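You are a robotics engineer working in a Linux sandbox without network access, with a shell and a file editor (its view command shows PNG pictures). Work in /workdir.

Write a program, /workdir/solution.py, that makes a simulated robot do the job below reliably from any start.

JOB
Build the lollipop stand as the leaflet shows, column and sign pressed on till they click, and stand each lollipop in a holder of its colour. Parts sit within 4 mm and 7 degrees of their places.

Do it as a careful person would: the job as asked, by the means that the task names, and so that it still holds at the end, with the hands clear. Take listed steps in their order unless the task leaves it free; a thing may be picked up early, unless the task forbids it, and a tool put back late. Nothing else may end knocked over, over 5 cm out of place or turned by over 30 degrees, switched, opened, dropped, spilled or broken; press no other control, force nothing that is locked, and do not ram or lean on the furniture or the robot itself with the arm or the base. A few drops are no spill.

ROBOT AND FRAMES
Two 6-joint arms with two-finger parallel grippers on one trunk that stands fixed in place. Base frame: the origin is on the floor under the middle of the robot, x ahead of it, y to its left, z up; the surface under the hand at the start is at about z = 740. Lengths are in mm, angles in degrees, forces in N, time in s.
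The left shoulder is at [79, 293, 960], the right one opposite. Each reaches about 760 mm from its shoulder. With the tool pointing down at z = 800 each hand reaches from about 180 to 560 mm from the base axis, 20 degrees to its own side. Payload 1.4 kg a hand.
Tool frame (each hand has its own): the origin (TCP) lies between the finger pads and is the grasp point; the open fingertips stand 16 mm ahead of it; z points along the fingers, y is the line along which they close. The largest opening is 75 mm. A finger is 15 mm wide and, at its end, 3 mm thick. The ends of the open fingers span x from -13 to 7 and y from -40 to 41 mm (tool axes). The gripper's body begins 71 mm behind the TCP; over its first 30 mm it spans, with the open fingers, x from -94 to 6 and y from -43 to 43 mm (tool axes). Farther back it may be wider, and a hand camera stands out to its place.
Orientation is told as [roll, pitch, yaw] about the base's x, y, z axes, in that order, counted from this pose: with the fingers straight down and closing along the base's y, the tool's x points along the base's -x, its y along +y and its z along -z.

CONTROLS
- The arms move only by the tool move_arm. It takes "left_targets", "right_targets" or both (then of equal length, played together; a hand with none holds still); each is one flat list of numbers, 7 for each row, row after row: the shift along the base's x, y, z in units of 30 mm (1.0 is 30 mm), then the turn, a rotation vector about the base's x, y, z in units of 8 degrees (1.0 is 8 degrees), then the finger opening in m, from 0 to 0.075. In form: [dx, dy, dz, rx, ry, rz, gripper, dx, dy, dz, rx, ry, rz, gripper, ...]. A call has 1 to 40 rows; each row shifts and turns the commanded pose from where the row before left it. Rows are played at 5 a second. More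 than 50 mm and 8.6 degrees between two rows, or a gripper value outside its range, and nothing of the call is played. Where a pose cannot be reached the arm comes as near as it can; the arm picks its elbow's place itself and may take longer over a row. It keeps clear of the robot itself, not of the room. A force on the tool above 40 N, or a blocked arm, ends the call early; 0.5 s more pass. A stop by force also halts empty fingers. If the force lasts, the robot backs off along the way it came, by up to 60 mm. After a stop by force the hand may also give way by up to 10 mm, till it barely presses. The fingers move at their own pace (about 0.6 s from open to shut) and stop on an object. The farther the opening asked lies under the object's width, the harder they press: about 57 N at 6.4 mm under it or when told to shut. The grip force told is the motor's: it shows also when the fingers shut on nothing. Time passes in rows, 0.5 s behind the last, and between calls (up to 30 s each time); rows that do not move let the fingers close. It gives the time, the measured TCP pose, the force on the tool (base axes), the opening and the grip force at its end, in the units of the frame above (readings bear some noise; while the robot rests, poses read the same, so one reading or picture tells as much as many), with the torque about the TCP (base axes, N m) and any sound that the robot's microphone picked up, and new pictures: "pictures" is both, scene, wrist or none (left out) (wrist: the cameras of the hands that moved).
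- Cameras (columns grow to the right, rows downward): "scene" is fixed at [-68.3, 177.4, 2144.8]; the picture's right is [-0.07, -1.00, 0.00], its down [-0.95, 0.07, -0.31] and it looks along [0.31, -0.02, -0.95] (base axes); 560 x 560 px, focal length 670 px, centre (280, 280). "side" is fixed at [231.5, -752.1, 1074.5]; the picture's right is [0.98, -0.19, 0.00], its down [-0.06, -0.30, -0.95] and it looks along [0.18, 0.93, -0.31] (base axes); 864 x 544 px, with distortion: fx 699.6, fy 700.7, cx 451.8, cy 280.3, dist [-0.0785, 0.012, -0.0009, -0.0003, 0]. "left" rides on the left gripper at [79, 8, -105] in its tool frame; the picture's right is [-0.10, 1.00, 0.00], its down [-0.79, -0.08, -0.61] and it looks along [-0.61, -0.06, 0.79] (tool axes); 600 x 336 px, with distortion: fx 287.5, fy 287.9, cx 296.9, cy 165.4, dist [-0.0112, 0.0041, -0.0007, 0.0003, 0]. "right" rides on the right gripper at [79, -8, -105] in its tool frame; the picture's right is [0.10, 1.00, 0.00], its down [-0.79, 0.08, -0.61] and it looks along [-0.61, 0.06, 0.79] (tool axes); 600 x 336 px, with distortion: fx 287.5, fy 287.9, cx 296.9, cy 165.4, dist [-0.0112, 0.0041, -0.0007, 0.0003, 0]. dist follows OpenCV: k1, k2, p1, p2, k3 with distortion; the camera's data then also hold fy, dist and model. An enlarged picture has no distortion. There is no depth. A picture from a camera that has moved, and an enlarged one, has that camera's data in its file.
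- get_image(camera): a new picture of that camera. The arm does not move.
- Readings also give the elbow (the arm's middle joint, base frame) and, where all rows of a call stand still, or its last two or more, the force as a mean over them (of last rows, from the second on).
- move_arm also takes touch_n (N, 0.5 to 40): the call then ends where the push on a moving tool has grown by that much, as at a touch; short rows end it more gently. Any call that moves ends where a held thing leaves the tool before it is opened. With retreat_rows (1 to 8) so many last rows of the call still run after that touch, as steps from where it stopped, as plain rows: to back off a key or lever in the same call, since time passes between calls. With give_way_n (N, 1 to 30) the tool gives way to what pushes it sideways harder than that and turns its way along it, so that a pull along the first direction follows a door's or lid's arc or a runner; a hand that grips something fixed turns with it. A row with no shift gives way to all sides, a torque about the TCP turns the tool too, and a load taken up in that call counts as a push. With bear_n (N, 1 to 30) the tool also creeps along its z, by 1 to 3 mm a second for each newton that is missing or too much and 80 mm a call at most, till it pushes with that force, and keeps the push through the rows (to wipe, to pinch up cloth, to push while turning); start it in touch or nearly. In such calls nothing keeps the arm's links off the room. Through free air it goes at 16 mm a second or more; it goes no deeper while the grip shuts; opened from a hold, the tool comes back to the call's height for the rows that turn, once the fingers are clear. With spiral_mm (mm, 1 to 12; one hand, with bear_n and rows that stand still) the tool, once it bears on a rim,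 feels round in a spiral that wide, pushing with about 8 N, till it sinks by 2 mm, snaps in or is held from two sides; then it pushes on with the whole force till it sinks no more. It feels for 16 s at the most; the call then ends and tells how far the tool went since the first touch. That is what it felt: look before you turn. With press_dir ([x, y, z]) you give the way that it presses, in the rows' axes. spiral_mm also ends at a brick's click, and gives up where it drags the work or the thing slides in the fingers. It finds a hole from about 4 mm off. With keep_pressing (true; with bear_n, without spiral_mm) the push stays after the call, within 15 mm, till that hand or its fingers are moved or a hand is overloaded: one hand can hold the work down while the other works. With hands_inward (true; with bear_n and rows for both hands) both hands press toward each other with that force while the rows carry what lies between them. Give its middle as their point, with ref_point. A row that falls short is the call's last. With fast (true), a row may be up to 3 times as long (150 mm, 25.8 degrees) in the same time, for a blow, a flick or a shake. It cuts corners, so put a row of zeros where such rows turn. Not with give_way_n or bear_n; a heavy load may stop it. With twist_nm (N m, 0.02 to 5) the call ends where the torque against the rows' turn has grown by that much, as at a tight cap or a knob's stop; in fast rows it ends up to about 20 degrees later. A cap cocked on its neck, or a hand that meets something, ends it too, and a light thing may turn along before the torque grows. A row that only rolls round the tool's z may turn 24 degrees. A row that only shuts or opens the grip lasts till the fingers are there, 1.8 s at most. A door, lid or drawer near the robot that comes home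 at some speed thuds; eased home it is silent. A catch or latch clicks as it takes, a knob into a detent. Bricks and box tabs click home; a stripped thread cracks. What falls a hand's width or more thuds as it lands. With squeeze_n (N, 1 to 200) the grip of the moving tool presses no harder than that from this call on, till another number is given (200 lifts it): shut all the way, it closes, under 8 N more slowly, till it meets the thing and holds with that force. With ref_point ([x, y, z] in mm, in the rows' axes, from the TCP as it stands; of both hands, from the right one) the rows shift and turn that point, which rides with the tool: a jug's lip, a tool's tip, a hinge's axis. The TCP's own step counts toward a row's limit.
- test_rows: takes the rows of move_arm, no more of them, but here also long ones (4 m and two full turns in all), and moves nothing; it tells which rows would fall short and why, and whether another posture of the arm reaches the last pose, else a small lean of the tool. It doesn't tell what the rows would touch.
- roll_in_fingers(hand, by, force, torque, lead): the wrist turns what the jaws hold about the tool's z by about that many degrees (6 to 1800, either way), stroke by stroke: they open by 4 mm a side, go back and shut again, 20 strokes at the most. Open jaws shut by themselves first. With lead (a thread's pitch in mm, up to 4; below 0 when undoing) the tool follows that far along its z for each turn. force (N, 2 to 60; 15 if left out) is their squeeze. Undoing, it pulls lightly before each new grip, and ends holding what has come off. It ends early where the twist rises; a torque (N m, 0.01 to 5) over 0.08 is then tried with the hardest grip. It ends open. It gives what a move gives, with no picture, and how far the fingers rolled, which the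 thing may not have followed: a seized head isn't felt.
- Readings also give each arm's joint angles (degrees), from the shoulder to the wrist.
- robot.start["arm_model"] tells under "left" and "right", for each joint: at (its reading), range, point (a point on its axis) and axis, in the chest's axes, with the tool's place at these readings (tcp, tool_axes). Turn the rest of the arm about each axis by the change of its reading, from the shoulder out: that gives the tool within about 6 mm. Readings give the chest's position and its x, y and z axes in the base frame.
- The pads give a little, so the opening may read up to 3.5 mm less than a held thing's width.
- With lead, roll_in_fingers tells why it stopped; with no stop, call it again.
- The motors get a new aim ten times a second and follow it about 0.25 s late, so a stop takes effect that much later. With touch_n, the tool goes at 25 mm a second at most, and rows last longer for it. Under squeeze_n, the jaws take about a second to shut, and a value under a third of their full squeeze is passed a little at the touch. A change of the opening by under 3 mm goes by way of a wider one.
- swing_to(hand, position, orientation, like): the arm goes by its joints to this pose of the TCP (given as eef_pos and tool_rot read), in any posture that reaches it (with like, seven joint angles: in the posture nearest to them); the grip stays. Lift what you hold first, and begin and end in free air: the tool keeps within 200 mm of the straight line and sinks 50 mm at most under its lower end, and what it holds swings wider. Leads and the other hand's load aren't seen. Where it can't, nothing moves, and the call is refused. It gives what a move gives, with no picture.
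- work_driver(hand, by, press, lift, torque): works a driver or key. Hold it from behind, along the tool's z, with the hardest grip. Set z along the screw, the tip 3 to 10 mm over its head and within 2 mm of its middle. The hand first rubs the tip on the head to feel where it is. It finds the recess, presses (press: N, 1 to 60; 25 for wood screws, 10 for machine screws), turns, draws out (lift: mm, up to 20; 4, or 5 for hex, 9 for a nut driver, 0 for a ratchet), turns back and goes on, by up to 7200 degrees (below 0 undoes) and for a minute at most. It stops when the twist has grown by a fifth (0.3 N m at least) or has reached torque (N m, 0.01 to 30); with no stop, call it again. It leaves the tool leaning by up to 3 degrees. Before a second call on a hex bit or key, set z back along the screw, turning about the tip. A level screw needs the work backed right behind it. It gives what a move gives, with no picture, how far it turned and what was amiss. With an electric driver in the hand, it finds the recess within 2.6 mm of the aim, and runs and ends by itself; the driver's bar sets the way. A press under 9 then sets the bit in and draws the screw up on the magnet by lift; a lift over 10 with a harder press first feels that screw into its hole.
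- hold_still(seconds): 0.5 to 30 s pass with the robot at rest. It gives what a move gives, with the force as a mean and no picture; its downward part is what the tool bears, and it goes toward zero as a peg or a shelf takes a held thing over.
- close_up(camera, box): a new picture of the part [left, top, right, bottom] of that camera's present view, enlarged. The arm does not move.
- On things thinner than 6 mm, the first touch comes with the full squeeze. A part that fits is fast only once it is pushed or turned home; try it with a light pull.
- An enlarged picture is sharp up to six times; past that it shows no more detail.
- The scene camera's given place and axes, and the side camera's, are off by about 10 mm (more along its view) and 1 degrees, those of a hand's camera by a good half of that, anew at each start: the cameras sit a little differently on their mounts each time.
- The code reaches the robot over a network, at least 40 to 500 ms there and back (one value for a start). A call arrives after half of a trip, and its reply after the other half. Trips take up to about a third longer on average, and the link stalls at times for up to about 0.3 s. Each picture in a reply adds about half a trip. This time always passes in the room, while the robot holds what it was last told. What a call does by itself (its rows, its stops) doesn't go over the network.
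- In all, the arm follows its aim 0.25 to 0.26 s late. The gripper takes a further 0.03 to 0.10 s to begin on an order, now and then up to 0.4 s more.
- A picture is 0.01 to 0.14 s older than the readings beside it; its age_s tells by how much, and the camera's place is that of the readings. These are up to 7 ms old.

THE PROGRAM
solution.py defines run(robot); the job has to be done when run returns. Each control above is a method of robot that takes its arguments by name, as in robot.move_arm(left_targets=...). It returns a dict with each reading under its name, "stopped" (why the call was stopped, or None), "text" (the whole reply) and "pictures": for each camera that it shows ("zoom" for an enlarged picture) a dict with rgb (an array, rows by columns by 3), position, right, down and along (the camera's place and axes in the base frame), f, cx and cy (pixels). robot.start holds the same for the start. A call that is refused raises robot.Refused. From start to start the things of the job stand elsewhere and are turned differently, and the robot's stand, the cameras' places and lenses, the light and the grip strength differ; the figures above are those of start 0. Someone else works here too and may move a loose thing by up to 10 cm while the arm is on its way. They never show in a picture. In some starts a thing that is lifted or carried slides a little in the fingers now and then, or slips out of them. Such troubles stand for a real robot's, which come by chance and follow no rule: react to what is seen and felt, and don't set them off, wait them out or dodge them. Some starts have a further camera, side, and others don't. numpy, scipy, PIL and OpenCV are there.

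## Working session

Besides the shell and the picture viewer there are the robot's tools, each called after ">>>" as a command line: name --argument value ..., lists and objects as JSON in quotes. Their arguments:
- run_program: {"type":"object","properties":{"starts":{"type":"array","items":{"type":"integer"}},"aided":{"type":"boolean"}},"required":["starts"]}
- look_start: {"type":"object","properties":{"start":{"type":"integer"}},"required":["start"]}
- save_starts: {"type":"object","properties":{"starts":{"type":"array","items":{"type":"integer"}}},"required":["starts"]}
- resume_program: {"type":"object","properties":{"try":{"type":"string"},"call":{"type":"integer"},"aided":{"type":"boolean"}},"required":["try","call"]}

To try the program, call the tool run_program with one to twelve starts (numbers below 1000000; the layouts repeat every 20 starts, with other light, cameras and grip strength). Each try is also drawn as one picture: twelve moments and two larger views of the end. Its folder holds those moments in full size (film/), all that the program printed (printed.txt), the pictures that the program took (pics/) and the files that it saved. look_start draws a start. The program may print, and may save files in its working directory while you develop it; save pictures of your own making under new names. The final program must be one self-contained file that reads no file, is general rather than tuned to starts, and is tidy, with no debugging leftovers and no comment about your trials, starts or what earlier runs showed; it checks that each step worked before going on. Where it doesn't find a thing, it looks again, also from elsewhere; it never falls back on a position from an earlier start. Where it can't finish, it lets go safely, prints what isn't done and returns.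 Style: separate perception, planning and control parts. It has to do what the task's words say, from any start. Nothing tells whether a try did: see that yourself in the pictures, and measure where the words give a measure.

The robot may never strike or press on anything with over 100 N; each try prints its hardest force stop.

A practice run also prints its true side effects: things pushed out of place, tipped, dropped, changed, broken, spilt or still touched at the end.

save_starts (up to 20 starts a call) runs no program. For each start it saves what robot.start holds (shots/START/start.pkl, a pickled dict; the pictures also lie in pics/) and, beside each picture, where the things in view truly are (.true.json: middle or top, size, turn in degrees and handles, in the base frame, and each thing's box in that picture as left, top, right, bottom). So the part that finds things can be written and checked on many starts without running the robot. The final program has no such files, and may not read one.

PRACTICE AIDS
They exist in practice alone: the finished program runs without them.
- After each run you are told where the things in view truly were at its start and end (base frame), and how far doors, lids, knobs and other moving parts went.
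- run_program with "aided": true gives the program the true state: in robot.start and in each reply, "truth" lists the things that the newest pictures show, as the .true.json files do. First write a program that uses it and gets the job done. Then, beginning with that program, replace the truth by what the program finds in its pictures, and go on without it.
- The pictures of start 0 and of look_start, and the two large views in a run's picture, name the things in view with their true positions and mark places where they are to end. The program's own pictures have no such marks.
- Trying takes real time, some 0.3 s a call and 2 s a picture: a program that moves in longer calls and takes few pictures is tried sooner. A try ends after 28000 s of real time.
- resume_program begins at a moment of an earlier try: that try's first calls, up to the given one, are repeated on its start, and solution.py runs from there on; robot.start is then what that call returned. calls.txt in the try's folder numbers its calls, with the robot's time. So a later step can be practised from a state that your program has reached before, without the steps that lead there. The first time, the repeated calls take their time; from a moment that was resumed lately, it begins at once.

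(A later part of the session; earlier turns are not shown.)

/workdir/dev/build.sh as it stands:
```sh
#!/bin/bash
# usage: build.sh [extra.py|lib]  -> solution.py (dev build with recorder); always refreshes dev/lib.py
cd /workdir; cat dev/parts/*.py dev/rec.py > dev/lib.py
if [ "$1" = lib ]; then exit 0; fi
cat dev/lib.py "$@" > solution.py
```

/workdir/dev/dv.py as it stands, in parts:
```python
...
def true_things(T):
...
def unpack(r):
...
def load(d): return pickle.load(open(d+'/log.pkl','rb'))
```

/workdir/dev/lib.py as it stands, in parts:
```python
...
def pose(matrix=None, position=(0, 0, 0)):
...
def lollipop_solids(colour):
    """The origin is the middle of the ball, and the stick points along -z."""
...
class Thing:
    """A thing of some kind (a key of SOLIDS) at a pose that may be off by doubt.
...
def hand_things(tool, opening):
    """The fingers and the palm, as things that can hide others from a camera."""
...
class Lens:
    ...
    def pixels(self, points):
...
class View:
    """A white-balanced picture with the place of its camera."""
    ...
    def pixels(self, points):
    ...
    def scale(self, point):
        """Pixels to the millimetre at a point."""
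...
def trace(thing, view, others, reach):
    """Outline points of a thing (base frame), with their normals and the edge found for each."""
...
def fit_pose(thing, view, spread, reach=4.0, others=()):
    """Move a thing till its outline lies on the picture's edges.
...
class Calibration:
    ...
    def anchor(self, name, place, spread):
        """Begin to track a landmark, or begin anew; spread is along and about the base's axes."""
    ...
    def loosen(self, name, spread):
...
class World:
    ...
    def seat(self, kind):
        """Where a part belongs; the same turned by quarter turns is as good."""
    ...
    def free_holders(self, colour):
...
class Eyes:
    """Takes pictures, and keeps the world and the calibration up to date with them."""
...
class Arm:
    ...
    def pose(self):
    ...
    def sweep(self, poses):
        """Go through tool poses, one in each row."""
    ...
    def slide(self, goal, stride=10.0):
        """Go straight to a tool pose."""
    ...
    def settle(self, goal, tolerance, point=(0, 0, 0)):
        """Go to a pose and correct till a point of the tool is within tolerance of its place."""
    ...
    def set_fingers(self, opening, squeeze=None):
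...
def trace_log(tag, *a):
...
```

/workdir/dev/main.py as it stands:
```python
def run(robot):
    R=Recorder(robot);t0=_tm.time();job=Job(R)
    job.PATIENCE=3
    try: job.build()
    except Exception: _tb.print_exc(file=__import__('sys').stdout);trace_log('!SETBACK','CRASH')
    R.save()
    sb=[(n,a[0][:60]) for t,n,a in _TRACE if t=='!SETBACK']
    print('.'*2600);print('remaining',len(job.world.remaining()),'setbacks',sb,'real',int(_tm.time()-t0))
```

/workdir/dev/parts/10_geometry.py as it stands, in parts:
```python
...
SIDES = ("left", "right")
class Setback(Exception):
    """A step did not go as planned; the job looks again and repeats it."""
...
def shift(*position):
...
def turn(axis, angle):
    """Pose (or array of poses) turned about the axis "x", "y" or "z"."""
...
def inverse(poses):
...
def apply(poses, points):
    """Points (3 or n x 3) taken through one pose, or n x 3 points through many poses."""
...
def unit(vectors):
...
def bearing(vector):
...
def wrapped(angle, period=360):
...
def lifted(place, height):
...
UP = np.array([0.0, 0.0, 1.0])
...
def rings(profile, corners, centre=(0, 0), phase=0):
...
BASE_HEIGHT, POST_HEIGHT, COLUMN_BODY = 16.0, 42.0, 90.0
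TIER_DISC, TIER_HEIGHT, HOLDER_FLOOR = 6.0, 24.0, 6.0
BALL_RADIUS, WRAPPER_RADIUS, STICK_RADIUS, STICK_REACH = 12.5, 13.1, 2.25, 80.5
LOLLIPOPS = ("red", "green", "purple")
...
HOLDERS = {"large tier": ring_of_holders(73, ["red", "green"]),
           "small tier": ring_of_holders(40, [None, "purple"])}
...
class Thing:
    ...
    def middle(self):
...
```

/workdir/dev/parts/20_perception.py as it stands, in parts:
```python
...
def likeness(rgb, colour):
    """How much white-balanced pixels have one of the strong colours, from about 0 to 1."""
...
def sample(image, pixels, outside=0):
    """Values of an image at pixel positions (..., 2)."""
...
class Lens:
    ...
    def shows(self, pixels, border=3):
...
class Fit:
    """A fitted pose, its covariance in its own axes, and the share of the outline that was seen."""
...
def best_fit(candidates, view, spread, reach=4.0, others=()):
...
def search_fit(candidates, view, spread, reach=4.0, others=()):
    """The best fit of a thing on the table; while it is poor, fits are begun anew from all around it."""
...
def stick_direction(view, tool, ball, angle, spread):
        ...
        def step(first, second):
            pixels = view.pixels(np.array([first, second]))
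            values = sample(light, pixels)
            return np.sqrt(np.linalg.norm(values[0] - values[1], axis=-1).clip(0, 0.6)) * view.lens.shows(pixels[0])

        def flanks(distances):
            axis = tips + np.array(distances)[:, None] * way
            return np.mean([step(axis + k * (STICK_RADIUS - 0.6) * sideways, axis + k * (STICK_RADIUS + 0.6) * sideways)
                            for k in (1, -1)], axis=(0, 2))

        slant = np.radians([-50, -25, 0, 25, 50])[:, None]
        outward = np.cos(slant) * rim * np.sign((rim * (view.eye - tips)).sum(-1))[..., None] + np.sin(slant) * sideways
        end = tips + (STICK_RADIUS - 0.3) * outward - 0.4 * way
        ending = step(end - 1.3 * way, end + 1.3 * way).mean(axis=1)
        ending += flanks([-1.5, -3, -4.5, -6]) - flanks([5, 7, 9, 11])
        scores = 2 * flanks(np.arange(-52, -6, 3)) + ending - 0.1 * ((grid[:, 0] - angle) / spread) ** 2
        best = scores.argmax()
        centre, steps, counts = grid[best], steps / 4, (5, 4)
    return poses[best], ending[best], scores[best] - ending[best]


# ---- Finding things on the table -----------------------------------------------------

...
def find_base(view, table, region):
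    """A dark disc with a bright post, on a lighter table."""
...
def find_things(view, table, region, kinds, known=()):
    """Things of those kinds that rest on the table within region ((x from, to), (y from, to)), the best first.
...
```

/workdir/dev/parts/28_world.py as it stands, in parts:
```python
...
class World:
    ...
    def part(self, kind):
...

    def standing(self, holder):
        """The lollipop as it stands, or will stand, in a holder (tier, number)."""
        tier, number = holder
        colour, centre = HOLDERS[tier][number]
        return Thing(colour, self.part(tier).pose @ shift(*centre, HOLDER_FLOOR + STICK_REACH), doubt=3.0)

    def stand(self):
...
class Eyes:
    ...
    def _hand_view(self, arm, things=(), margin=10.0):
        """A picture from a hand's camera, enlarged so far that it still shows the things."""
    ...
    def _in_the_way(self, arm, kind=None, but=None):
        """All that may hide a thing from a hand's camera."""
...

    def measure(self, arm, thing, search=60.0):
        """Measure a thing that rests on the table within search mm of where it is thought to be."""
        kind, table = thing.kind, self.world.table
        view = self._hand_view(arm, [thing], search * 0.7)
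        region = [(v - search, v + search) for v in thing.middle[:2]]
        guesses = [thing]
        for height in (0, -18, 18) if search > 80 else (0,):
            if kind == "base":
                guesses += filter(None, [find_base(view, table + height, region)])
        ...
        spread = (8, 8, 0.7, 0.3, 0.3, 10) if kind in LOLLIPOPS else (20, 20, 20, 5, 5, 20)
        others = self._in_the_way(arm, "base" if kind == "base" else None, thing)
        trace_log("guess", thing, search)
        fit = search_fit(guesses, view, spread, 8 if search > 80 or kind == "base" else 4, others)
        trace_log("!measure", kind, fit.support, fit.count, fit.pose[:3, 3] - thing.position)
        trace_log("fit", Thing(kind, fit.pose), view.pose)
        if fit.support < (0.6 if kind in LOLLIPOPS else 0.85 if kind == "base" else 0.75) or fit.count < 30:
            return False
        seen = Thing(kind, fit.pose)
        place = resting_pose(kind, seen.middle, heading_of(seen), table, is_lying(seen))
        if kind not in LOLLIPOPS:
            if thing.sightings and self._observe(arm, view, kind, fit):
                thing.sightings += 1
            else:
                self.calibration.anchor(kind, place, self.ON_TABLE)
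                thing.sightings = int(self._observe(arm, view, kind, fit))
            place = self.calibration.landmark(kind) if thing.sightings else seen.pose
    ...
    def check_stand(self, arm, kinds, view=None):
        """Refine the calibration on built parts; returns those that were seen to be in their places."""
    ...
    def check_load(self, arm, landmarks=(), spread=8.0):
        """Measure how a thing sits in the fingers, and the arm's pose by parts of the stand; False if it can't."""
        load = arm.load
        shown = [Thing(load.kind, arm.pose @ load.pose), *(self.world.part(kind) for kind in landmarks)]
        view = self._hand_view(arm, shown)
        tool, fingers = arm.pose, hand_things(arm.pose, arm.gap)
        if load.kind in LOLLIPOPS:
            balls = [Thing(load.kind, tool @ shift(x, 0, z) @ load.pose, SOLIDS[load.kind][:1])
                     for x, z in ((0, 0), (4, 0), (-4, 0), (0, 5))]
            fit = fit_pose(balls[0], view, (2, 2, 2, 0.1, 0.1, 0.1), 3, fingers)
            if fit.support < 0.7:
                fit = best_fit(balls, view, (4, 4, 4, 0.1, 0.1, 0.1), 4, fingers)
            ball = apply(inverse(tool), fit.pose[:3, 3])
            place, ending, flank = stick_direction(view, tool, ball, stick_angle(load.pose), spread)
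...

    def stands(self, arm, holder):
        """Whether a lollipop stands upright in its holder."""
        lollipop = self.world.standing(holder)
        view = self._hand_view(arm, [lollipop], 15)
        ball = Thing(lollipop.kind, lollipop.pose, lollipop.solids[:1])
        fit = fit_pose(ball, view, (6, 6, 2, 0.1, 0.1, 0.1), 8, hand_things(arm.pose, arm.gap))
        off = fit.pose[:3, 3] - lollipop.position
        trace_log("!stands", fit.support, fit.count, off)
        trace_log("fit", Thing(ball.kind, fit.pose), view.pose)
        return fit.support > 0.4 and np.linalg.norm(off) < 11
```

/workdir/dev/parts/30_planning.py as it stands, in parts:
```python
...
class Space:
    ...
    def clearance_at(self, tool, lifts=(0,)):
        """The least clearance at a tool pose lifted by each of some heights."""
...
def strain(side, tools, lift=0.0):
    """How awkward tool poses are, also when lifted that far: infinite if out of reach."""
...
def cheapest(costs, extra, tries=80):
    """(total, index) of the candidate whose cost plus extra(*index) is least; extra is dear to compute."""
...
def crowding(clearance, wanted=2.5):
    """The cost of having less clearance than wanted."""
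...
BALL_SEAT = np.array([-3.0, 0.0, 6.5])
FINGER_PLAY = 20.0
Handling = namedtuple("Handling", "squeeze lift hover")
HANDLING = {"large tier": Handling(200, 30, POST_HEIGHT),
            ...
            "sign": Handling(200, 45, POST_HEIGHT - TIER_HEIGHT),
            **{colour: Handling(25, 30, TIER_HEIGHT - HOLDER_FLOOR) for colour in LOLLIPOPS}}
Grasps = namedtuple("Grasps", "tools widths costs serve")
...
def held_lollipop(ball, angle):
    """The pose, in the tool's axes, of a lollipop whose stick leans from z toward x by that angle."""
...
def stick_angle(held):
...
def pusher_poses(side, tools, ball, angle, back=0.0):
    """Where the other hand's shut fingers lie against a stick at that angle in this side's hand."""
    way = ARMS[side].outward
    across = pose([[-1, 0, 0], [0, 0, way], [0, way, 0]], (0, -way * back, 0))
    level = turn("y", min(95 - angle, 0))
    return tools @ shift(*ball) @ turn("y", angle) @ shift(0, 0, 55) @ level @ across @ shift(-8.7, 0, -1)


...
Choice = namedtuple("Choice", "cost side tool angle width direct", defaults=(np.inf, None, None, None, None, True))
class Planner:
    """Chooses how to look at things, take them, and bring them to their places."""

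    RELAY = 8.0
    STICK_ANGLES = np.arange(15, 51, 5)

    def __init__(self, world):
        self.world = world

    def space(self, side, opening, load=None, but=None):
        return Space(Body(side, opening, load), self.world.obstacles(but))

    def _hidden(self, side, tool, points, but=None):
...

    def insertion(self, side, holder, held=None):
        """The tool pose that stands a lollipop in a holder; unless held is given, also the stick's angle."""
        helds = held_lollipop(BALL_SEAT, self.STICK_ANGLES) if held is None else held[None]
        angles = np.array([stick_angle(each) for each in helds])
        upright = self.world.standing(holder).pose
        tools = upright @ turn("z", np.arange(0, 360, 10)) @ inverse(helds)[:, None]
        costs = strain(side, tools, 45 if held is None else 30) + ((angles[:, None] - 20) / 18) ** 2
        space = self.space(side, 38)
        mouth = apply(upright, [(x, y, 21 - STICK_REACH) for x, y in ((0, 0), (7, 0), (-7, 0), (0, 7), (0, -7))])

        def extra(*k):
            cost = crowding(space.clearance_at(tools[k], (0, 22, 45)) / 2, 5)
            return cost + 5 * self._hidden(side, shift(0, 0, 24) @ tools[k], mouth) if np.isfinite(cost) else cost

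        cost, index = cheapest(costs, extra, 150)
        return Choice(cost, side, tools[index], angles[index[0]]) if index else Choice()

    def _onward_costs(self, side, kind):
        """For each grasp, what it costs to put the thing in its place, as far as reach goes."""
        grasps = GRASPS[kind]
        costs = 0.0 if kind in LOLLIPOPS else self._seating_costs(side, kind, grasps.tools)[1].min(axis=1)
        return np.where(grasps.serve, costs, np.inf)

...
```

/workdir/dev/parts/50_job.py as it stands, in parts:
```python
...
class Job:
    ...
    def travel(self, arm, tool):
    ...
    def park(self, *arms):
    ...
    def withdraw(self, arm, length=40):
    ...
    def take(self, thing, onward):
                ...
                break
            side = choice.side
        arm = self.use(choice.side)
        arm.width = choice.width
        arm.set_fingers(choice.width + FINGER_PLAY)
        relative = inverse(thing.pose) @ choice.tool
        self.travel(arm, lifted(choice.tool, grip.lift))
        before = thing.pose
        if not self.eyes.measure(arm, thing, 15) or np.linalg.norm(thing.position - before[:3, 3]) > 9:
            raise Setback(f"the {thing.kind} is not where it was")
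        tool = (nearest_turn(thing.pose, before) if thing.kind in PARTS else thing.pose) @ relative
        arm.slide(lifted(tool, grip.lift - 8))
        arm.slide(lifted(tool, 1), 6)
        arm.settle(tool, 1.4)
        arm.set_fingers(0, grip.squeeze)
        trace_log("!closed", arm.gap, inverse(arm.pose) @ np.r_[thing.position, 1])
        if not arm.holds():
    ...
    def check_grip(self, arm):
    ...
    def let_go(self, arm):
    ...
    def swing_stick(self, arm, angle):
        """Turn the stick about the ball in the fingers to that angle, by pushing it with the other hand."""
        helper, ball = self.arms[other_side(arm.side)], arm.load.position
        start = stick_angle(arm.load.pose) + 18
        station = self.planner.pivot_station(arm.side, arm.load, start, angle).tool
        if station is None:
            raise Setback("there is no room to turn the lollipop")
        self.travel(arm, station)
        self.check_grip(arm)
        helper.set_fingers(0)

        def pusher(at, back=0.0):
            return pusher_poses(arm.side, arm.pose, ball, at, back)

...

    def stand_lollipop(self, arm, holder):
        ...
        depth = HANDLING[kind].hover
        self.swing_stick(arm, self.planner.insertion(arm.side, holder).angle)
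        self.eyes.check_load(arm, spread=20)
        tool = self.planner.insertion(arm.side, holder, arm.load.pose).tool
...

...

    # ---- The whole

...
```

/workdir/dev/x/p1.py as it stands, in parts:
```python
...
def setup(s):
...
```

View /workdir/view/a.png

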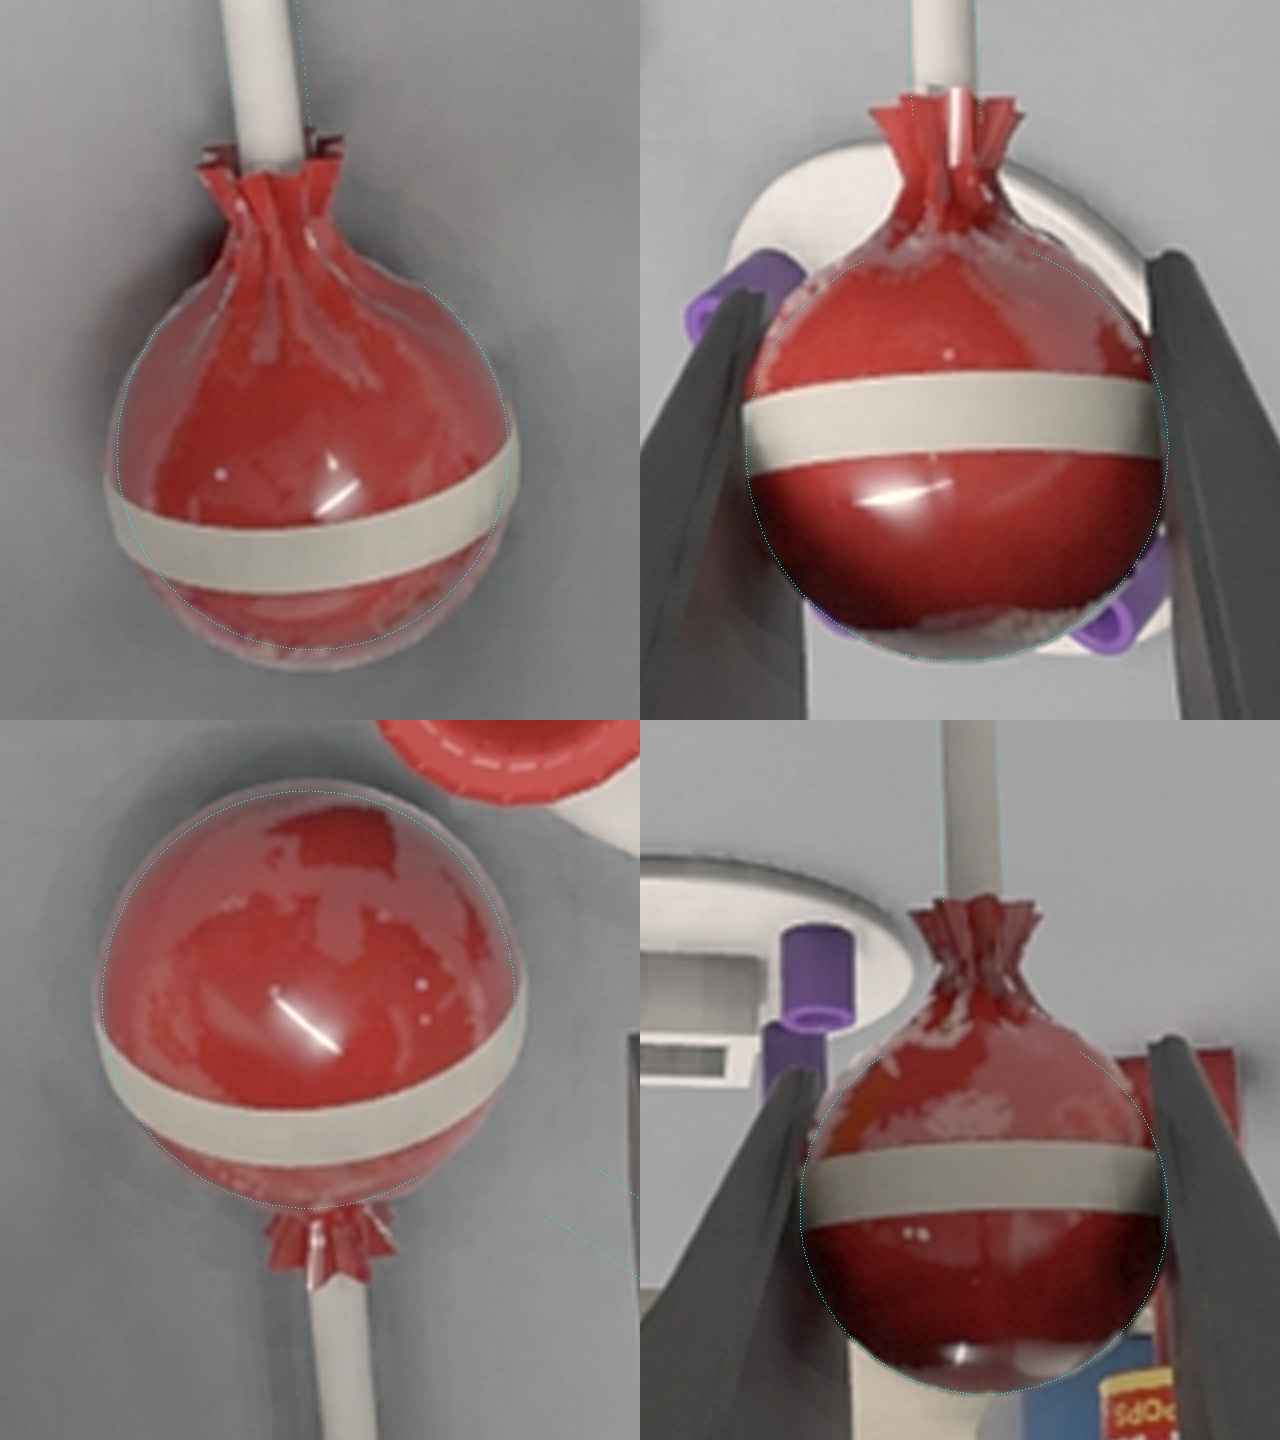

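```bash
cd /workdir && cat > /tmp/b.py <<'E'
import sys; sys.path.insert(0,'/workdir/dev')
from dv import *
import lib
D=load('runs/012_start0');V=[]
for n in (107,109,141,143,168,170):
    r=D['log'][n-1][2];p=next(iter(unpack(r)['pictures'].values()))
    x=[x for tag,k,x in D['trace'] if tag=='fit' and k==n][0];c=[x for tag,k,x in D['trace'] if tag=='ctx' and k==n][0];v=View(p,x[1])
    T=min(true_things([t for t in r['truth'] if 'cherry' in t['name']]),key=lambda t:np.linalg.norm(t.position-x[0][1][:3,3]))
    V.append((v,pose(T.pose[:3,:3],x[0][1][:3,3]),hand_things(c[2],c[3])));print(n,T.position,x[0][1][:3,3],c[-1])
for W,S in ((13.1,2.25),(13.4,2.1),(13.6,2.0),(13.8,1.9),(14,1.8)):
    lib.WRAPPER_RADIUS=W;lib.STICK_RADIUS=S;so=lollipop_solids('red');o=[]
    for v,P,H in V:
        f=fit_pose(Thing('red',P,so),v,(8, 8, 0.3, 0.3, 0.3, 10),3,H);row=[]
        for k in (0,1):
            Pp,N,E=trace(Thing('red',f.pose,so[k:k+1]),v,H,3.5);e=((v.pixels(Pp)-E)*N).sum(1)/v.scale(P[:3,3]);row+=[np.nanmedian(e),np.isfinite(e).mean()]
        o.append(row+[f.support])
    print(W,S,np.array(o).T[[0,2,4]].ravel())
print(np.array(o).T)
E
python /tmp/b.py
```

```text
107 [301.76  54.18 752.5 ] [300.    56.33 754.1 ] 741.6008531238605
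109 [301.76  54.18 752.5 ] [300.76  58.   754.15] 741.6008531238605
141 [535.09 186.72 752.5 ] [537.77 190.5  754.33] 741.9233412581897
143 [535.09 186.72 752.5 ] [538.38 192.08 754.4 ] 741.9233412581897
168 [535.09 186.72 752.5 ] [538.25 190.34 754.36] 741.9233412581897
170 [535.09 186.72 752.5 ] [538.51 192.17 754.4 ] 741.9233412581897
13.1 2.25 [-0.01 -0.12  0.09  0.01  0.04 -0.01  0.49  0.44 -0.16  0.17 -0.06 -0.03  0.74  0.68  0.47  0.55  0.42  0.54]
13.4 2.1 [ 0.03  0.01  0.1   0.03  0.16  0.08  0.21  0.26 -0.13  0.11 -0.04  0.02  0.62  0.79  0.38  0.52  0.34  0.56]
13.6 2.0 [ 0.04  0.02  0.12  0.04  0.14  0.06  0.25  0.16 -0.2   0.1  -0.44  0.12  0.89  0.89  0.39  0.5   0.38  0.48]
13.8 1.9 [ 0.08  0.02  0.28  0.1   0.35  0.11  0.15  0.04 -0.12  0.2  -0.2  -0.04  0.89  0.89  0.31  0.51  0.34  0.59]
14 1.8 [ 0.17  0.09  0.27  0.09  0.3   0.13  0.04 -0.07 -0.14  0.1  -0.1  -0.07  0.88  0.9   0.31  0.49  0.31  0.51]
[[ 0.17  0.09  0.27  0.09  0.3   0.13]
 [ 0.77  0.77  0.81  0.85  0.75  0.85]
 [ 0.04 -0.07 -0.14  0.1  -0.1  -0.07]
 [ 1.    1.    0.58  0.7   0.36  0.75]
 [ 0.88  0.9   0.31  0.49  0.31  0.51]]
```

```bash
cd /workdir && sed -i 's/BALL_RADIUS, WRAPPER_RADIUS, STICK_RADIUS, STICK_REACH = 12.5, 13.1, 2.25, 80.5/BALL_RADIUS, WRAPPER_RADIUS, STICK_RADIUS, STICK_REACH = 12.5, 13.65, 1.9, 80.5/' dev/parts/10_geometry.py && sed -i 's/^BALL_SEAT = .*/BALL_SEAT = np.array([-5.5, 0.0, 6.5])/; s/45 if held is None else 30/32 if held is None else 26/' dev/parts/30_planning.py && dev/build.sh lib && cat > /tmp/c.py <<'E'
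import sys; sys.path.insert(0,'/workdir/dev/x')
from p1 import *
cal,w,P=setup(7);w.loose=[]
for by in (-30,20,70,120,170):
    w.built=['base'];w.filled=[];cal.anchor('base',shift(535,by,740),Eyes.ON_TABLE);w.leaflet.pose=shift(735,by,740)
    for k in ('large tier','column'): cal.anchor(k,w.seat(k),Eyes.ON_TABLE);w.built.append(k)
    def show(h):
        o=[]
        for a in (25,30,35,40,45):
            P.STICK_ANGLES=np.array([a]);c=min((P.insertion(s,h) for s in SIDES),key=lambda c:c.cost);o.append(f'{c.cost-((a-20)/18)**2:.1f}{(c.side or "-")[0]}')
        print(by,h,*o)
    show(('large tier',0));w.filled=w.free_holders('red')
    show(('large tier',1));show(('large tier',7));w.filled+=w.free_holders('green')
    k='small tier';cal.anchor(k,w.seat(k),Eyes.ON_TABLE);w.built.append(k);show((k,0));show((k,3))
E
python /tmp/c.py
```

```text
-30 ('large tier', 0) inf- inf- inf- inf- 1.7r
-30 ('large tier', 1) inf- 6.1l 0.5l 0.3l 0.2l
-30 ('large tier', 7) 2.4r 0.5r 0.3r 0.2r 0.1r
-30 ('small tier', 0) inf- inf- inf- 0.8r 0.3r
-30 ('small tier', 3) inf- inf- 0.8r 0.3r 0.2r
20 ('large tier', 0) inf- inf- inf- inf- 2.1l
20 ('large tier', 1) 5.9l 0.6l 0.3l 0.2l 0.1l
20 ('large tier', 7) inf- 1.6r 0.4r 0.3r 0.2r
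20 ('small tier', 0) inf- inf- 1.0l 0.4l 0.2l
20 ('small tier', 3) inf- inf- inf- 0.7r 0.3r
70 ('large tier', 0) inf- 12.7l inf- 3.7l 1.2l
70 ('large tier', 1) 0.7l 0.4l 0.3l 0.2l 0.1l
70 ('large tier', 7) inf- inf- 1.7r 0.4r 0.2r
70 ('small tier', 0) inf- 1.5l 0.4l 0.2l 0.2l
70 ('small tier', 3) inf- inf- 1.3l 0.4l 0.2l
120 ('large tier', 0) inf- 9.4l inf- 2.2l 1.1l
120 ('large tier', 1) 0.5l 0.3l 0.3l 0.2l 0.2l
120 ('large tier', 7) inf- inf- 7.8l 6.5l 0.5r
120 ('small tier', 0) inf- 0.5l 0.3l 0.2l 0.1l
120 ('small tier', 3) inf- 2.0l 0.4l 0.2l 0.2l
170 ('large tier', 0) 4.9l 9.1l 3.7l 2.1l 1.1l
170 ('large tier', 1) 0.4l 0.3l 0.3l 0.3l 0.2l
170 ('large tier', 7) 7.2l 6.4l 3.3l 1.1l 0.9l
170 ('small tier', 0) 1.1l 0.4l 0.2l 0.2l 0.1l
170 ('small tier', 3) inf- 0.6l 0.3l 0.2l 0.1l
```

```bash
cd /workdir && python - <<'E'
f='dev/parts/20_perception.py';s=open(f).read()
s=s.replace('''        ending += flanks([-1.5, -3, -4.5, -6]) - flanks([5, 7, 9, 11])
''','''        ending += flanks([-1.5, -3, -4.5, -6]) - flanks([4, 5.5, 7, 8.5])
        ending *= view.lens.shows(view.pixels(tips[:, 0] + 4 * way[:, 0]), 1)
''')
s=s.replace('''            return np.sqrt(np.linalg.norm(values[0] - values[1], axis=-1).clip(0, 0.6)) * view.lens.shows(pixels[0])
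''','''            return np.sqrt(np.linalg.norm(values[0] - values[1], axis=-1).clip(0, 0.6))
''').replace('''            pixels = view.pixels(np.array([first, second]))
            values = sample(light, pixels)
''','''            values = sample(light, np.clip(view.pixels(np.array([first, second])), 0, view.lens.size - 1))
''')
s=s.replace('''# ---- Finding things on the table''','''def stick_in_holder(view, mouth, colour):
    """Whether a stick covers the far side of a holder's rim, and leaves its near side in full colour."""
    toward = unit((view.eye - mouth) * (1, 1, 0))
    across = np.cross(UP, toward)

    def least_colour(radius, angles, depths):
        ring = radius * (np.outer(np.cos(np.radians(angles)), toward) + np.outer(np.sin(np.radians(angles)), across))
        values = np.mean([likeness(sample(view.image, view.pixels(mouth + ring - depth * UP)), colour)
                          for depth in depths], axis=0)
        values = gaussian_filter1d(values, 1.0)
        return values.min() / max(values.max(), 0.2)

    near, far = least_colour(7.5, np.arange(-48, 49, 4), (1, 2.5, 4)), least_colour(6, np.arange(112, 249, 5), (0,))
    trace_log("!mouth", near, far)
    return near > 0.45 and far < 0.35


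# ---- Finding things on the table''')
open(f,'w').write(s)

f='dev/parts/28_world.py';s=open(f).read()
a=s.index('    def measure(self');b=s.index('        seen = Thing(kind, fit.pose)')
s=s[:a]+'''    def _fit_on_table(self, arm, view, thing, search):
        kind, table = thing.kind, self.world.table
        region = [(v - search, v + search) for v in thing.middle[:2]]
        others = self._in_the_way(arm, "base" if kind == "base" else None, thing)
        found = []
        for height in (0, -18, 18) if search > 80 else (0,) if search > 20 else ():
            options = [find_base(view, table + height, region)] if kind == "base" else \\
                find_things(view, table + height, region, [kind], self.world.stand())
            found += sorted(filter(None, options), key=lambda other: np.linalg.norm(other.middle - thing.middle))[:1]
        if kind not in LOLLIPOPS:
            reach = 8 if search > 80 or kind == "base" else 4
            fit = search_fit([thing, *found], view, (20, 20, 20, 5, 5, 20), reach, others)
            return fit, fit.support > (0.85 if kind == "base" else 0.75)
        guesses = found if search > 20 else [thing]
        fit = best_fit(guesses, view, (8, 8, 0.7, 0.3, 0.3, 4), 4, others) if guesses else Fit(thing.pose)
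        return fit, fit.support > 0.5

    def measure(self, arm, thing, search=60.0):
        """Measure a thing that rests on the table within search mm of where it is thought to be."""
        kind, table = thing.kind, self.world.table
        view = self._hand_view(arm, [thing], search * 0.7)
        trace_log("guess", thing, search)
        fit, good = self._fit_on_table(arm, view, thing, search)
        trace_log("!measure", kind, fit.support, fit.count, fit.pose[:3, 3] - thing.position)
        trace_log("fit", Thing(kind, fit.pose), view.pose)
        if not good or fit.count < 25:
            return False
'''+s[b:]
s=s.replace("view = self._hand_view(arm, shown)\n","view = self._hand_view(arm, shown, 10 + spread)\n")
s=s.replace('''    def stands(self, arm, holder):''','''    def in_holder(self, arm, holder):
        """Whether the held lollipop's stick goes into the holder."""
        tier = self.world.part(holder[0])
        view = self._hand_view(arm, [tier])
        self.check_stand(arm, [tier.kind], view)
        return stick_in_holder(view, self.world.mouth(holder), arm.load.kind)

    def stands(self, arm, holder):''')
s=s.replace('''    def standing(self, holder):
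        """The lollipop as it stands, or will stand, in a holder (tier, number)."""
''','''    def mouth(self, holder):
        """The middle of the rim of a holder (tier, number)."""
        tier, number = holder
        return apply(self.part(tier).pose, (*HOLDERS[tier][number][1], TIER_HEIGHT))

    def standing(self, holder):
        """The lollipop as it stands, or will stand, in a holder."""
''')
open(f,'w').write(s)

f='dev/parts/30_planning.py';s=open(f).read()
s=s.replace("turn(\"y\", angle) @ shift(0, 0, 55) @ level @ across @ shift(-8.7, 0, -1)\n",'''turn("y", angle) @ shift(0, 0, 62) @ level @ across @ shift(*-PUSH_POINT)
''')
s=s.replace("FINGER_PLAY = 20.0\n","PUSH_POINT = np.array([6.5 + STICK_RADIUS, 0.0, 1.0])\nFINGER_PLAY = 20.0\n")
a=s.index('    def insertion(self');b=s.index('    def _onward_costs')
s=s[:a]+'''    def insertion(self, side, holder, held=None, near=None):
        """The tool pose, like near if given, that stands a lollipop in a holder.

        Unless held (its pose in the tool's axes) is given, the stick's angle is chosen too.
        """
        helds = held_lollipop(BALL_SEAT, self.STICK_ANGLES) if held is None else held[None]
        angles, leans = np.array([stick_angle(each) for each in helds]), np.array([0, 2, -2, 4, -4, 6, -6])
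        mouth = shift(*self.world.mouth(holder))
        places = mouth @ turn("z", np.arange(0, 360, 10))[:, None] @ turn("y", leans) \\
            @ shift(0, 0, STICK_REACH - HOLDER_DEPTH)
        tools = places @ inverse(helds)[:, None, None]
        costs = strain(side, tools, HOLDER_DEPTH + (14 if held is None else 9)) + (leans / 2.5) ** 2
        costs += ((angles[:, None, None] - 20) / 16) ** 2
        if near is not None:
            costs += 4 * np.linalg.norm(tools[..., :3, :3] - near[:3, :3], axis=(-1, -2))
        space, rim = self.space(side, 38), apply(mouth, rings([(0, 0), (7, 0)], 4))

        def extra(*k):
            cost = crowding(space.clearance_at(tools[k], (0, 15, 30)) / 2, 5)
            return cost + 5 * self._hidden(side, lifted(tools[k], 24), rim) if np.isfinite(cost) else cost

        cost, index = cheapest(costs, extra, 300)
        return Choice(cost, side, tools[index], angles[index[0]]) if index else Choice()

'''+s[b:]
s=s.replace("STICK_ANGLES = np.arange(15, 51, 5)","STICK_ANGLES = np.array([15, 20, 25, 30, 34, 38, 42])")
s=s.replace("Handling(25, 30, TIER_HEIGHT - HOLDER_FLOOR)","Handling(20, 30, HOLDER_DEPTH)")
open(f,'w').write(s)

f='dev/parts/10_geometry.py';s=open(f).read()
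s=s.replace("TIER_DISC, TIER_HEIGHT, HOLDER_FLOOR = 6.0, 24.0, 6.0","TIER_DISC, TIER_HEIGHT, HOLDER_DEPTH = 6.0, 24.0, 18.0")
open(f,'w').write(s)
f='dev/parts/28_world.py';s=open(f).read()
s=s.replace("shift(*centre, HOLDER_FLOOR + STICK_REACH)","shift(*centre, TIER_HEIGHT - HOLDER_DEPTH + STICK_REACH)")
open(f,'w').write(s)

f='dev/parts/50_job.py';s=open(f).read()
a=s.index('        def pusher(at, back=0.0):');b=s.index('    # ---- The whole')
s=s[:a]+'''        holding = arm.pose

        def pushers(angles, back=0.0):
            return [pusher_poses(arm.side, holding, ball, at, back) for at in angles]

        self.travel(helper, pushers([start], 55)[0])
        aim, path = start, [pushers([start], back)[0] for back in (55, 40, 25, 10, 0, 0)]
        left = start - angle + 6
        for _ in range(6):
            helper.sweep(path + pushers(np.linspace(aim, aim - left, int(left / 6) + 2)[1:]))
            touch = apply(inverse(arm.pose) @ helper.pose, PUSH_POINT) - ball
            aim, left, path = aim - left, np.degrees(np.arctan2(touch[0], touch[2])) - angle, []
            trace_log("!push", aim, left)
            if left < 1.5 or aim - left < angle - 35:
                break
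        arm.load.pose = held_lollipop(ball, angle + left)
        helper.sweep(pushers(np.linspace(aim, angle + left + 12, 6)[1:])
                     + [pushers([angle + left + 12], back)[0] for back in (15, 35, 55)])
        self.park(helper)

    def stand_lollipop(self, arm, holder):
        """Bring a held lollipop's stick over its holder, lower it in, and let go."""
        kind, world, tier = arm.load.kind, self.world, holder[0]

        def goal(height, near=None):
            tool = self.planner.insertion(arm.side, holder, arm.load.pose, near).tool
            if tool is None:
                raise Setback(f"the {kind} lollipop can't be put in its holder as it is held")
            return shift(*height * (tool @ arm.load.pose)[:3, 2]) @ tool

        self.swing_stick(arm, self.planner.insertion(arm.side, holder).angle)
        self.eyes.check_load(arm, spread=14)
        self.travel(arm, lifted(goal(HOLDER_DEPTH + 7), 2))
        self.check_grip(arm)
        self.eyes.check_load(arm, [tier], 10)
        for _ in range(6):
            arm.slide(goal(HOLDER_DEPTH + 6, arm.pose), 5)
            if not self.eyes.check_load(arm, [tier]):
                continue
            tip, down = apply(arm.load.pose, (0, 0, -STICK_REACH)), goal(0, arm.pose)
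            along = (down @ arm.load.pose)[:3, 2]
            over, dipped = (shift(*height * along) @ down for height in (HOLDER_DEPTH + 4, HOLDER_DEPTH - 6))
            if np.linalg.norm(arm.miss(over, tip)[:2]) > 5:
                continue
            arm.settle(over, 1.1, tip)
            arm.slide(dipped, 2.5)
            miss = arm.miss(dipped, tip)
            trace_log("!dip", miss)
            if miss[2] < 3.5 and np.linalg.norm(miss[:2]) < 4.5:
                arm.slide(lifted(down, 1), 3.5)
                miss = arm.miss(down, tip)
                trace_log("!down", miss)
                if miss[2] < 6 and self.eyes.in_holder(arm, holder):
                    break
        else:
            arm.slide(lifted(arm.pose, HOLDER_DEPTH + 5), 5)
            raise Setback(f"the {kind} lollipop does not go into its holder")
        self.let_go(arm)
        world.filled.append(holder)
        self.calibration.loosen(tier, (0.3, 0.3, 0.05, 0.05, 0.05, 0.6))
        self.withdraw(arm)
        if not self.eyes.stands(arm, holder):
            world.filled.remove(holder)
            raise Setback(f"the {kind} lollipop does not stand in its holder")

'''+s[b:]
s=s.replace('''        helper.set_fingers(0)

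        holding''','''        helper.set_fingers(0)
        holding''')
s=s.replace('''        if not self.eyes.measure(arm, thing, 15) or np.linalg.norm(thing.position - before[:3, 3]) > 9:''','''        if not self.eyes.measure(arm, thing, 15) or np.linalg.norm(thing.position - before[:3, 3]) > 9 \\
                or abs(wrapped(bearing(thing.pose[:, 1]) - bearing(before[:, 1]), 90)) > 10:''')
s=s.replace("self.planner.insertion(arm.side, holder).angle)\n        self.eyes","self.planner.insertion(arm.side, holder).angle)\n        self.eyes")
open(f,'w').write(s)
E
dev/build.sh dev/main.py; sed -i 's/np.array(\[a\])/np.array([a])/; s/(25,30,35,40,45)/(30,34,38,42)/; s,/18)\*\*2,/16)**2,' /tmp/c.py; python /tmp/c.py | head -15
```

```text
-30 ('large tier', 0) inf- inf- 7.1r 2.4r
-30 ('large tier', 1) 1.5l 0.6l 0.3l 0.2l
-30 ('large tier', 7) 0.5r 0.3r 0.2r 0.2r
-30 ('small tier', 0) inf- 3.8r 1.4r 0.5r
-30 ('small tier', 3) 3.3r 1.1r 0.4r 0.3r
20 ('large tier', 0) inf- inf- 7.4l 3.0l
20 ('large tier', 1) 0.6l 0.3l 0.3l 0.2l
20 ('large tier', 7) 1.3r 0.5r 0.3r 0.2r
20 ('small tier', 0) 3.6l 1.3l 0.5l 0.3l
20 ('small tier', 3) 7.8r 3.5r 1.3r 0.5r
70 ('large tier', 0) 13.1l 7.6l 3.6l 1.8l
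70 ('large tier', 1) 0.4l 0.3l 0.2l 0.2l
70 ('large tier', 7) 4.3r 1.5r 0.6r 0.3r
70 ('small tier', 0) 1.3l 0.5l 0.3l 0.2l
70 ('small tier', 3) 3.9l 1.4l 0.5l 0.3l
```

>>> run_program --starts '[0,6]' --aided true

```text
start 0: the program ran to its end; ended at 893 s after 440 calls; force stops 0; side effects: w pop1 is still touched; picture: runs/013_start0/film.png
truly, at the start (base frame, mm): large stand tier middle [467.0, 355.0, 752.0], turned -90.0 degrees; small stand tier middle [464.0, -91.0, 752.0], turned 174.0 degrees; cherry lollipop middle [341.0, -138.0, 748.0], turned -92.0 degrees; apple lollipop middle [266.0, 191.0, 748.0], turned -76.0 degrees; cherry lollipop middle [316.0, 525.0, 748.0], turned -82.0 degrees; apple lollipop middle [268.0, 605.0, 748.0], turned -78.0 degrees; cherry lollipop middle [272.0, 70.0, 748.0], turned -118.0 degrees; apple lollipop middle [274.0, 471.0, 748.0], turned -91.0 degrees; cherry lollipop middle [312.0, -197.0, 748.0], turned -91.0 degrees; apple lollipop middle [350.0, -271.0, 748.0], turned -74.0 degrees; grape lollipop middle [304.0, -73.0, 748.0], turned -87.0 degrees; grape lollipop middle [291.0, 338.0, 748.0], turned -56.0 degrees; grape lollipop middle [335.0, -20.0, 748.0], turned -87.0 degrees; grape lollipop middle [263.0, 417.0, 748.0], turned -81.0 degrees; stand column middle [429.0, 482.0, 806.0], turned 46.0 degrees; stand sign middle [588.0, -174.0, 802.0], turned 106.0 degrees
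truly, at the end (base frame, mm): large stand tier middle [435.0, 170.0, 768.0], turned -90.0 degrees; small stand tier middle [464.0, -91.0, 752.0], turned 174.0 degrees; cherry lollipop middle [432.0, 97.0, 808.0], turned -61.0 degrees; apple lollipop middle [484.0, 118.0, 845.0], turned -41.0 degrees; cherry lollipop middle [361.0, 173.0, 808.0], turned -160.0 degrees; apple lollipop middle [268.0, 605.0, 748.0], turned -78.0 degrees; cherry lollipop middle [509.0, 167.0, 808.0], turned -112.0 degrees; apple lollipop middle [274.0, 471.0, 748.0], turned -91.0 degrees; cherry lollipop middle [436.0, 246.0, 808.0], turned -91.0 degrees; apple lollipop middle [350.0, -271.0, 748.0], turned -74.0 degrees; grape lollipop middle [304.0, -73.0, 748.0], turned -87.0 degrees; grape lollipop middle [291.0, 338.0, 748.0], turned -56.0 degrees; grape lollipop middle [335.0, -20.0, 748.0], turned -87.0 degrees; grape lollipop middle [263.0, 417.0, 748.0], turned -81.0 degrees; stand column middle [435.0, 170.0, 846.0], turned -1.0 degrees; stand sign middle [588.0, -174.0, 802.0], turned 106.0 degrees
.........................................................................................................................................................................................................................................................................................................................................................................................................................................................................................................................................................................................................................................................................................................................................................................................................................................................................................................................................................................................................................................................................................................................................................................................................................................................................................................................................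..........................................................................................................................................................................................................................................................................................................................................................................................................................................................................................................................................................................................................................................................................................................................................................................................................................................................................................................................................................................................
remaining 10 setbacks [(121, 'the red lollipop does not go into its holder'), (285, 'the red lollipop does not go into its holder'), (385, 'the green lollipop does not go into its holder'), (440, 'the green lollipop does not go into its holder')] real 775

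start 6: the program ran to its end; ended at 215 s after 97 calls; force stops 0; side effects: w pop4 is still touched; picture: runs/013_start6/film.png
truly, at the start (base frame, mm): large stand tier middle [455.0, 192.0, 752.0], turned -170.0 degrees; small stand tier middle [484.0, -229.0, 752.0], turned 143.0 degrees; cherry lollipop middle [336.0, -345.0, 748.0], turned -91.0 degrees; apple lollipop middle [278.0, 100.0, 748.0], turned -95.0 degrees; cherry lollipop middle [239.0, 327.0, 748.0], turned -100.0 degrees; apple lollipop middle [384.0, 415.0, 748.0], turned -60.0 degrees; cherry lollipop middle [207.0, -133.0, 748.0], turned -59.0 degrees; apple lollipop middle [249.0, 267.0, 748.0], turned -80.0 degrees; cherry lollipop middle [204.0, -342.0, 748.0], turned -96.0 degrees; apple lollipop middle [375.0, -478.0, 748.0], turned -101.0 degrees; grape lollipop middle [275.0, -273.0, 748.0], turned -99.0 degrees; grape lollipop middle [235.0, 160.0, 748.0], turned -87.0 degrees; grape lollipop middle [252.0, -216.0, 748.0], turned -79.0 degrees; grape lollipop middle [276.0, 210.0, 748.0], turned -87.0 degrees; stand column middle [365.0, 340.0, 806.0], turned -82.0 degrees; stand sign middle [197.0, -550.0, 802.0], turned 114.0 degrees
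truly, at the end (base frame, mm): large stand tier middle [385.0, -30.0, 768.0], turned 90.0 degrees; small stand tier middle [484.0, -229.0, 752.0], turned 143.0 degrees; cherry lollipop middle [336.0, -345.0, 748.0], turned -91.0 degrees; apple lollipop middle [278.0, 100.0, 748.0], turned -95.0 degrees; cherry lollipop middle [239.0, 327.0, 748.0], turned -100.0 degrees; apple lollipop middle [384.0, 415.0, 748.0], turned -60.0 degrees; cherry lollipop middle [209.0, -133.0, 786.0], turned -59.0 degrees; apple lollipop middle [249.0, 267.0, 748.0], turned -80.0 degrees; cherry lollipop middle [204.0, -342.0, 748.0], turned -96.0 degrees; apple lollipop middle [375.0, -478.0, 748.0], turned -101.0 degrees; grape lollipop middle [275.0, -273.0, 748.0], turned -99.0 degrees; grape lollipop middle [235.0, 160.0, 748.0], turned -87.0 degrees; grape lollipop middle [252.0, -216.0, 748.0], turned -79.0 degrees; grape lollipop middle [276.0, 210.0, 748.0], turned -87.0 degrees; stand column middle [385.0, -30.0, 846.0], turned 180.0 degrees; stand sign middle [197.0, -550.0, 802.0], turned 114.0 degrees
..................................................................................................................................................................................................................................................................................................................................................................................................................................................................................................................................................................................................................................................................................................................................................................................................................................................................................................................................................................................................................................................................................................................................................................................................................................................................................................................................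................................................................................................................................................................................................................................................................................................................................................................................................................................................................................................................................................................................................................................................................................................................................................................................................................................................................................................................................................................................................................................................................................................
remaining 14 setbacks [(97, 'there is no clear way for the arm'), (97, 'there is no clear way for the arm'), (97, 'there is no clear way for the arm')] real 186
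```

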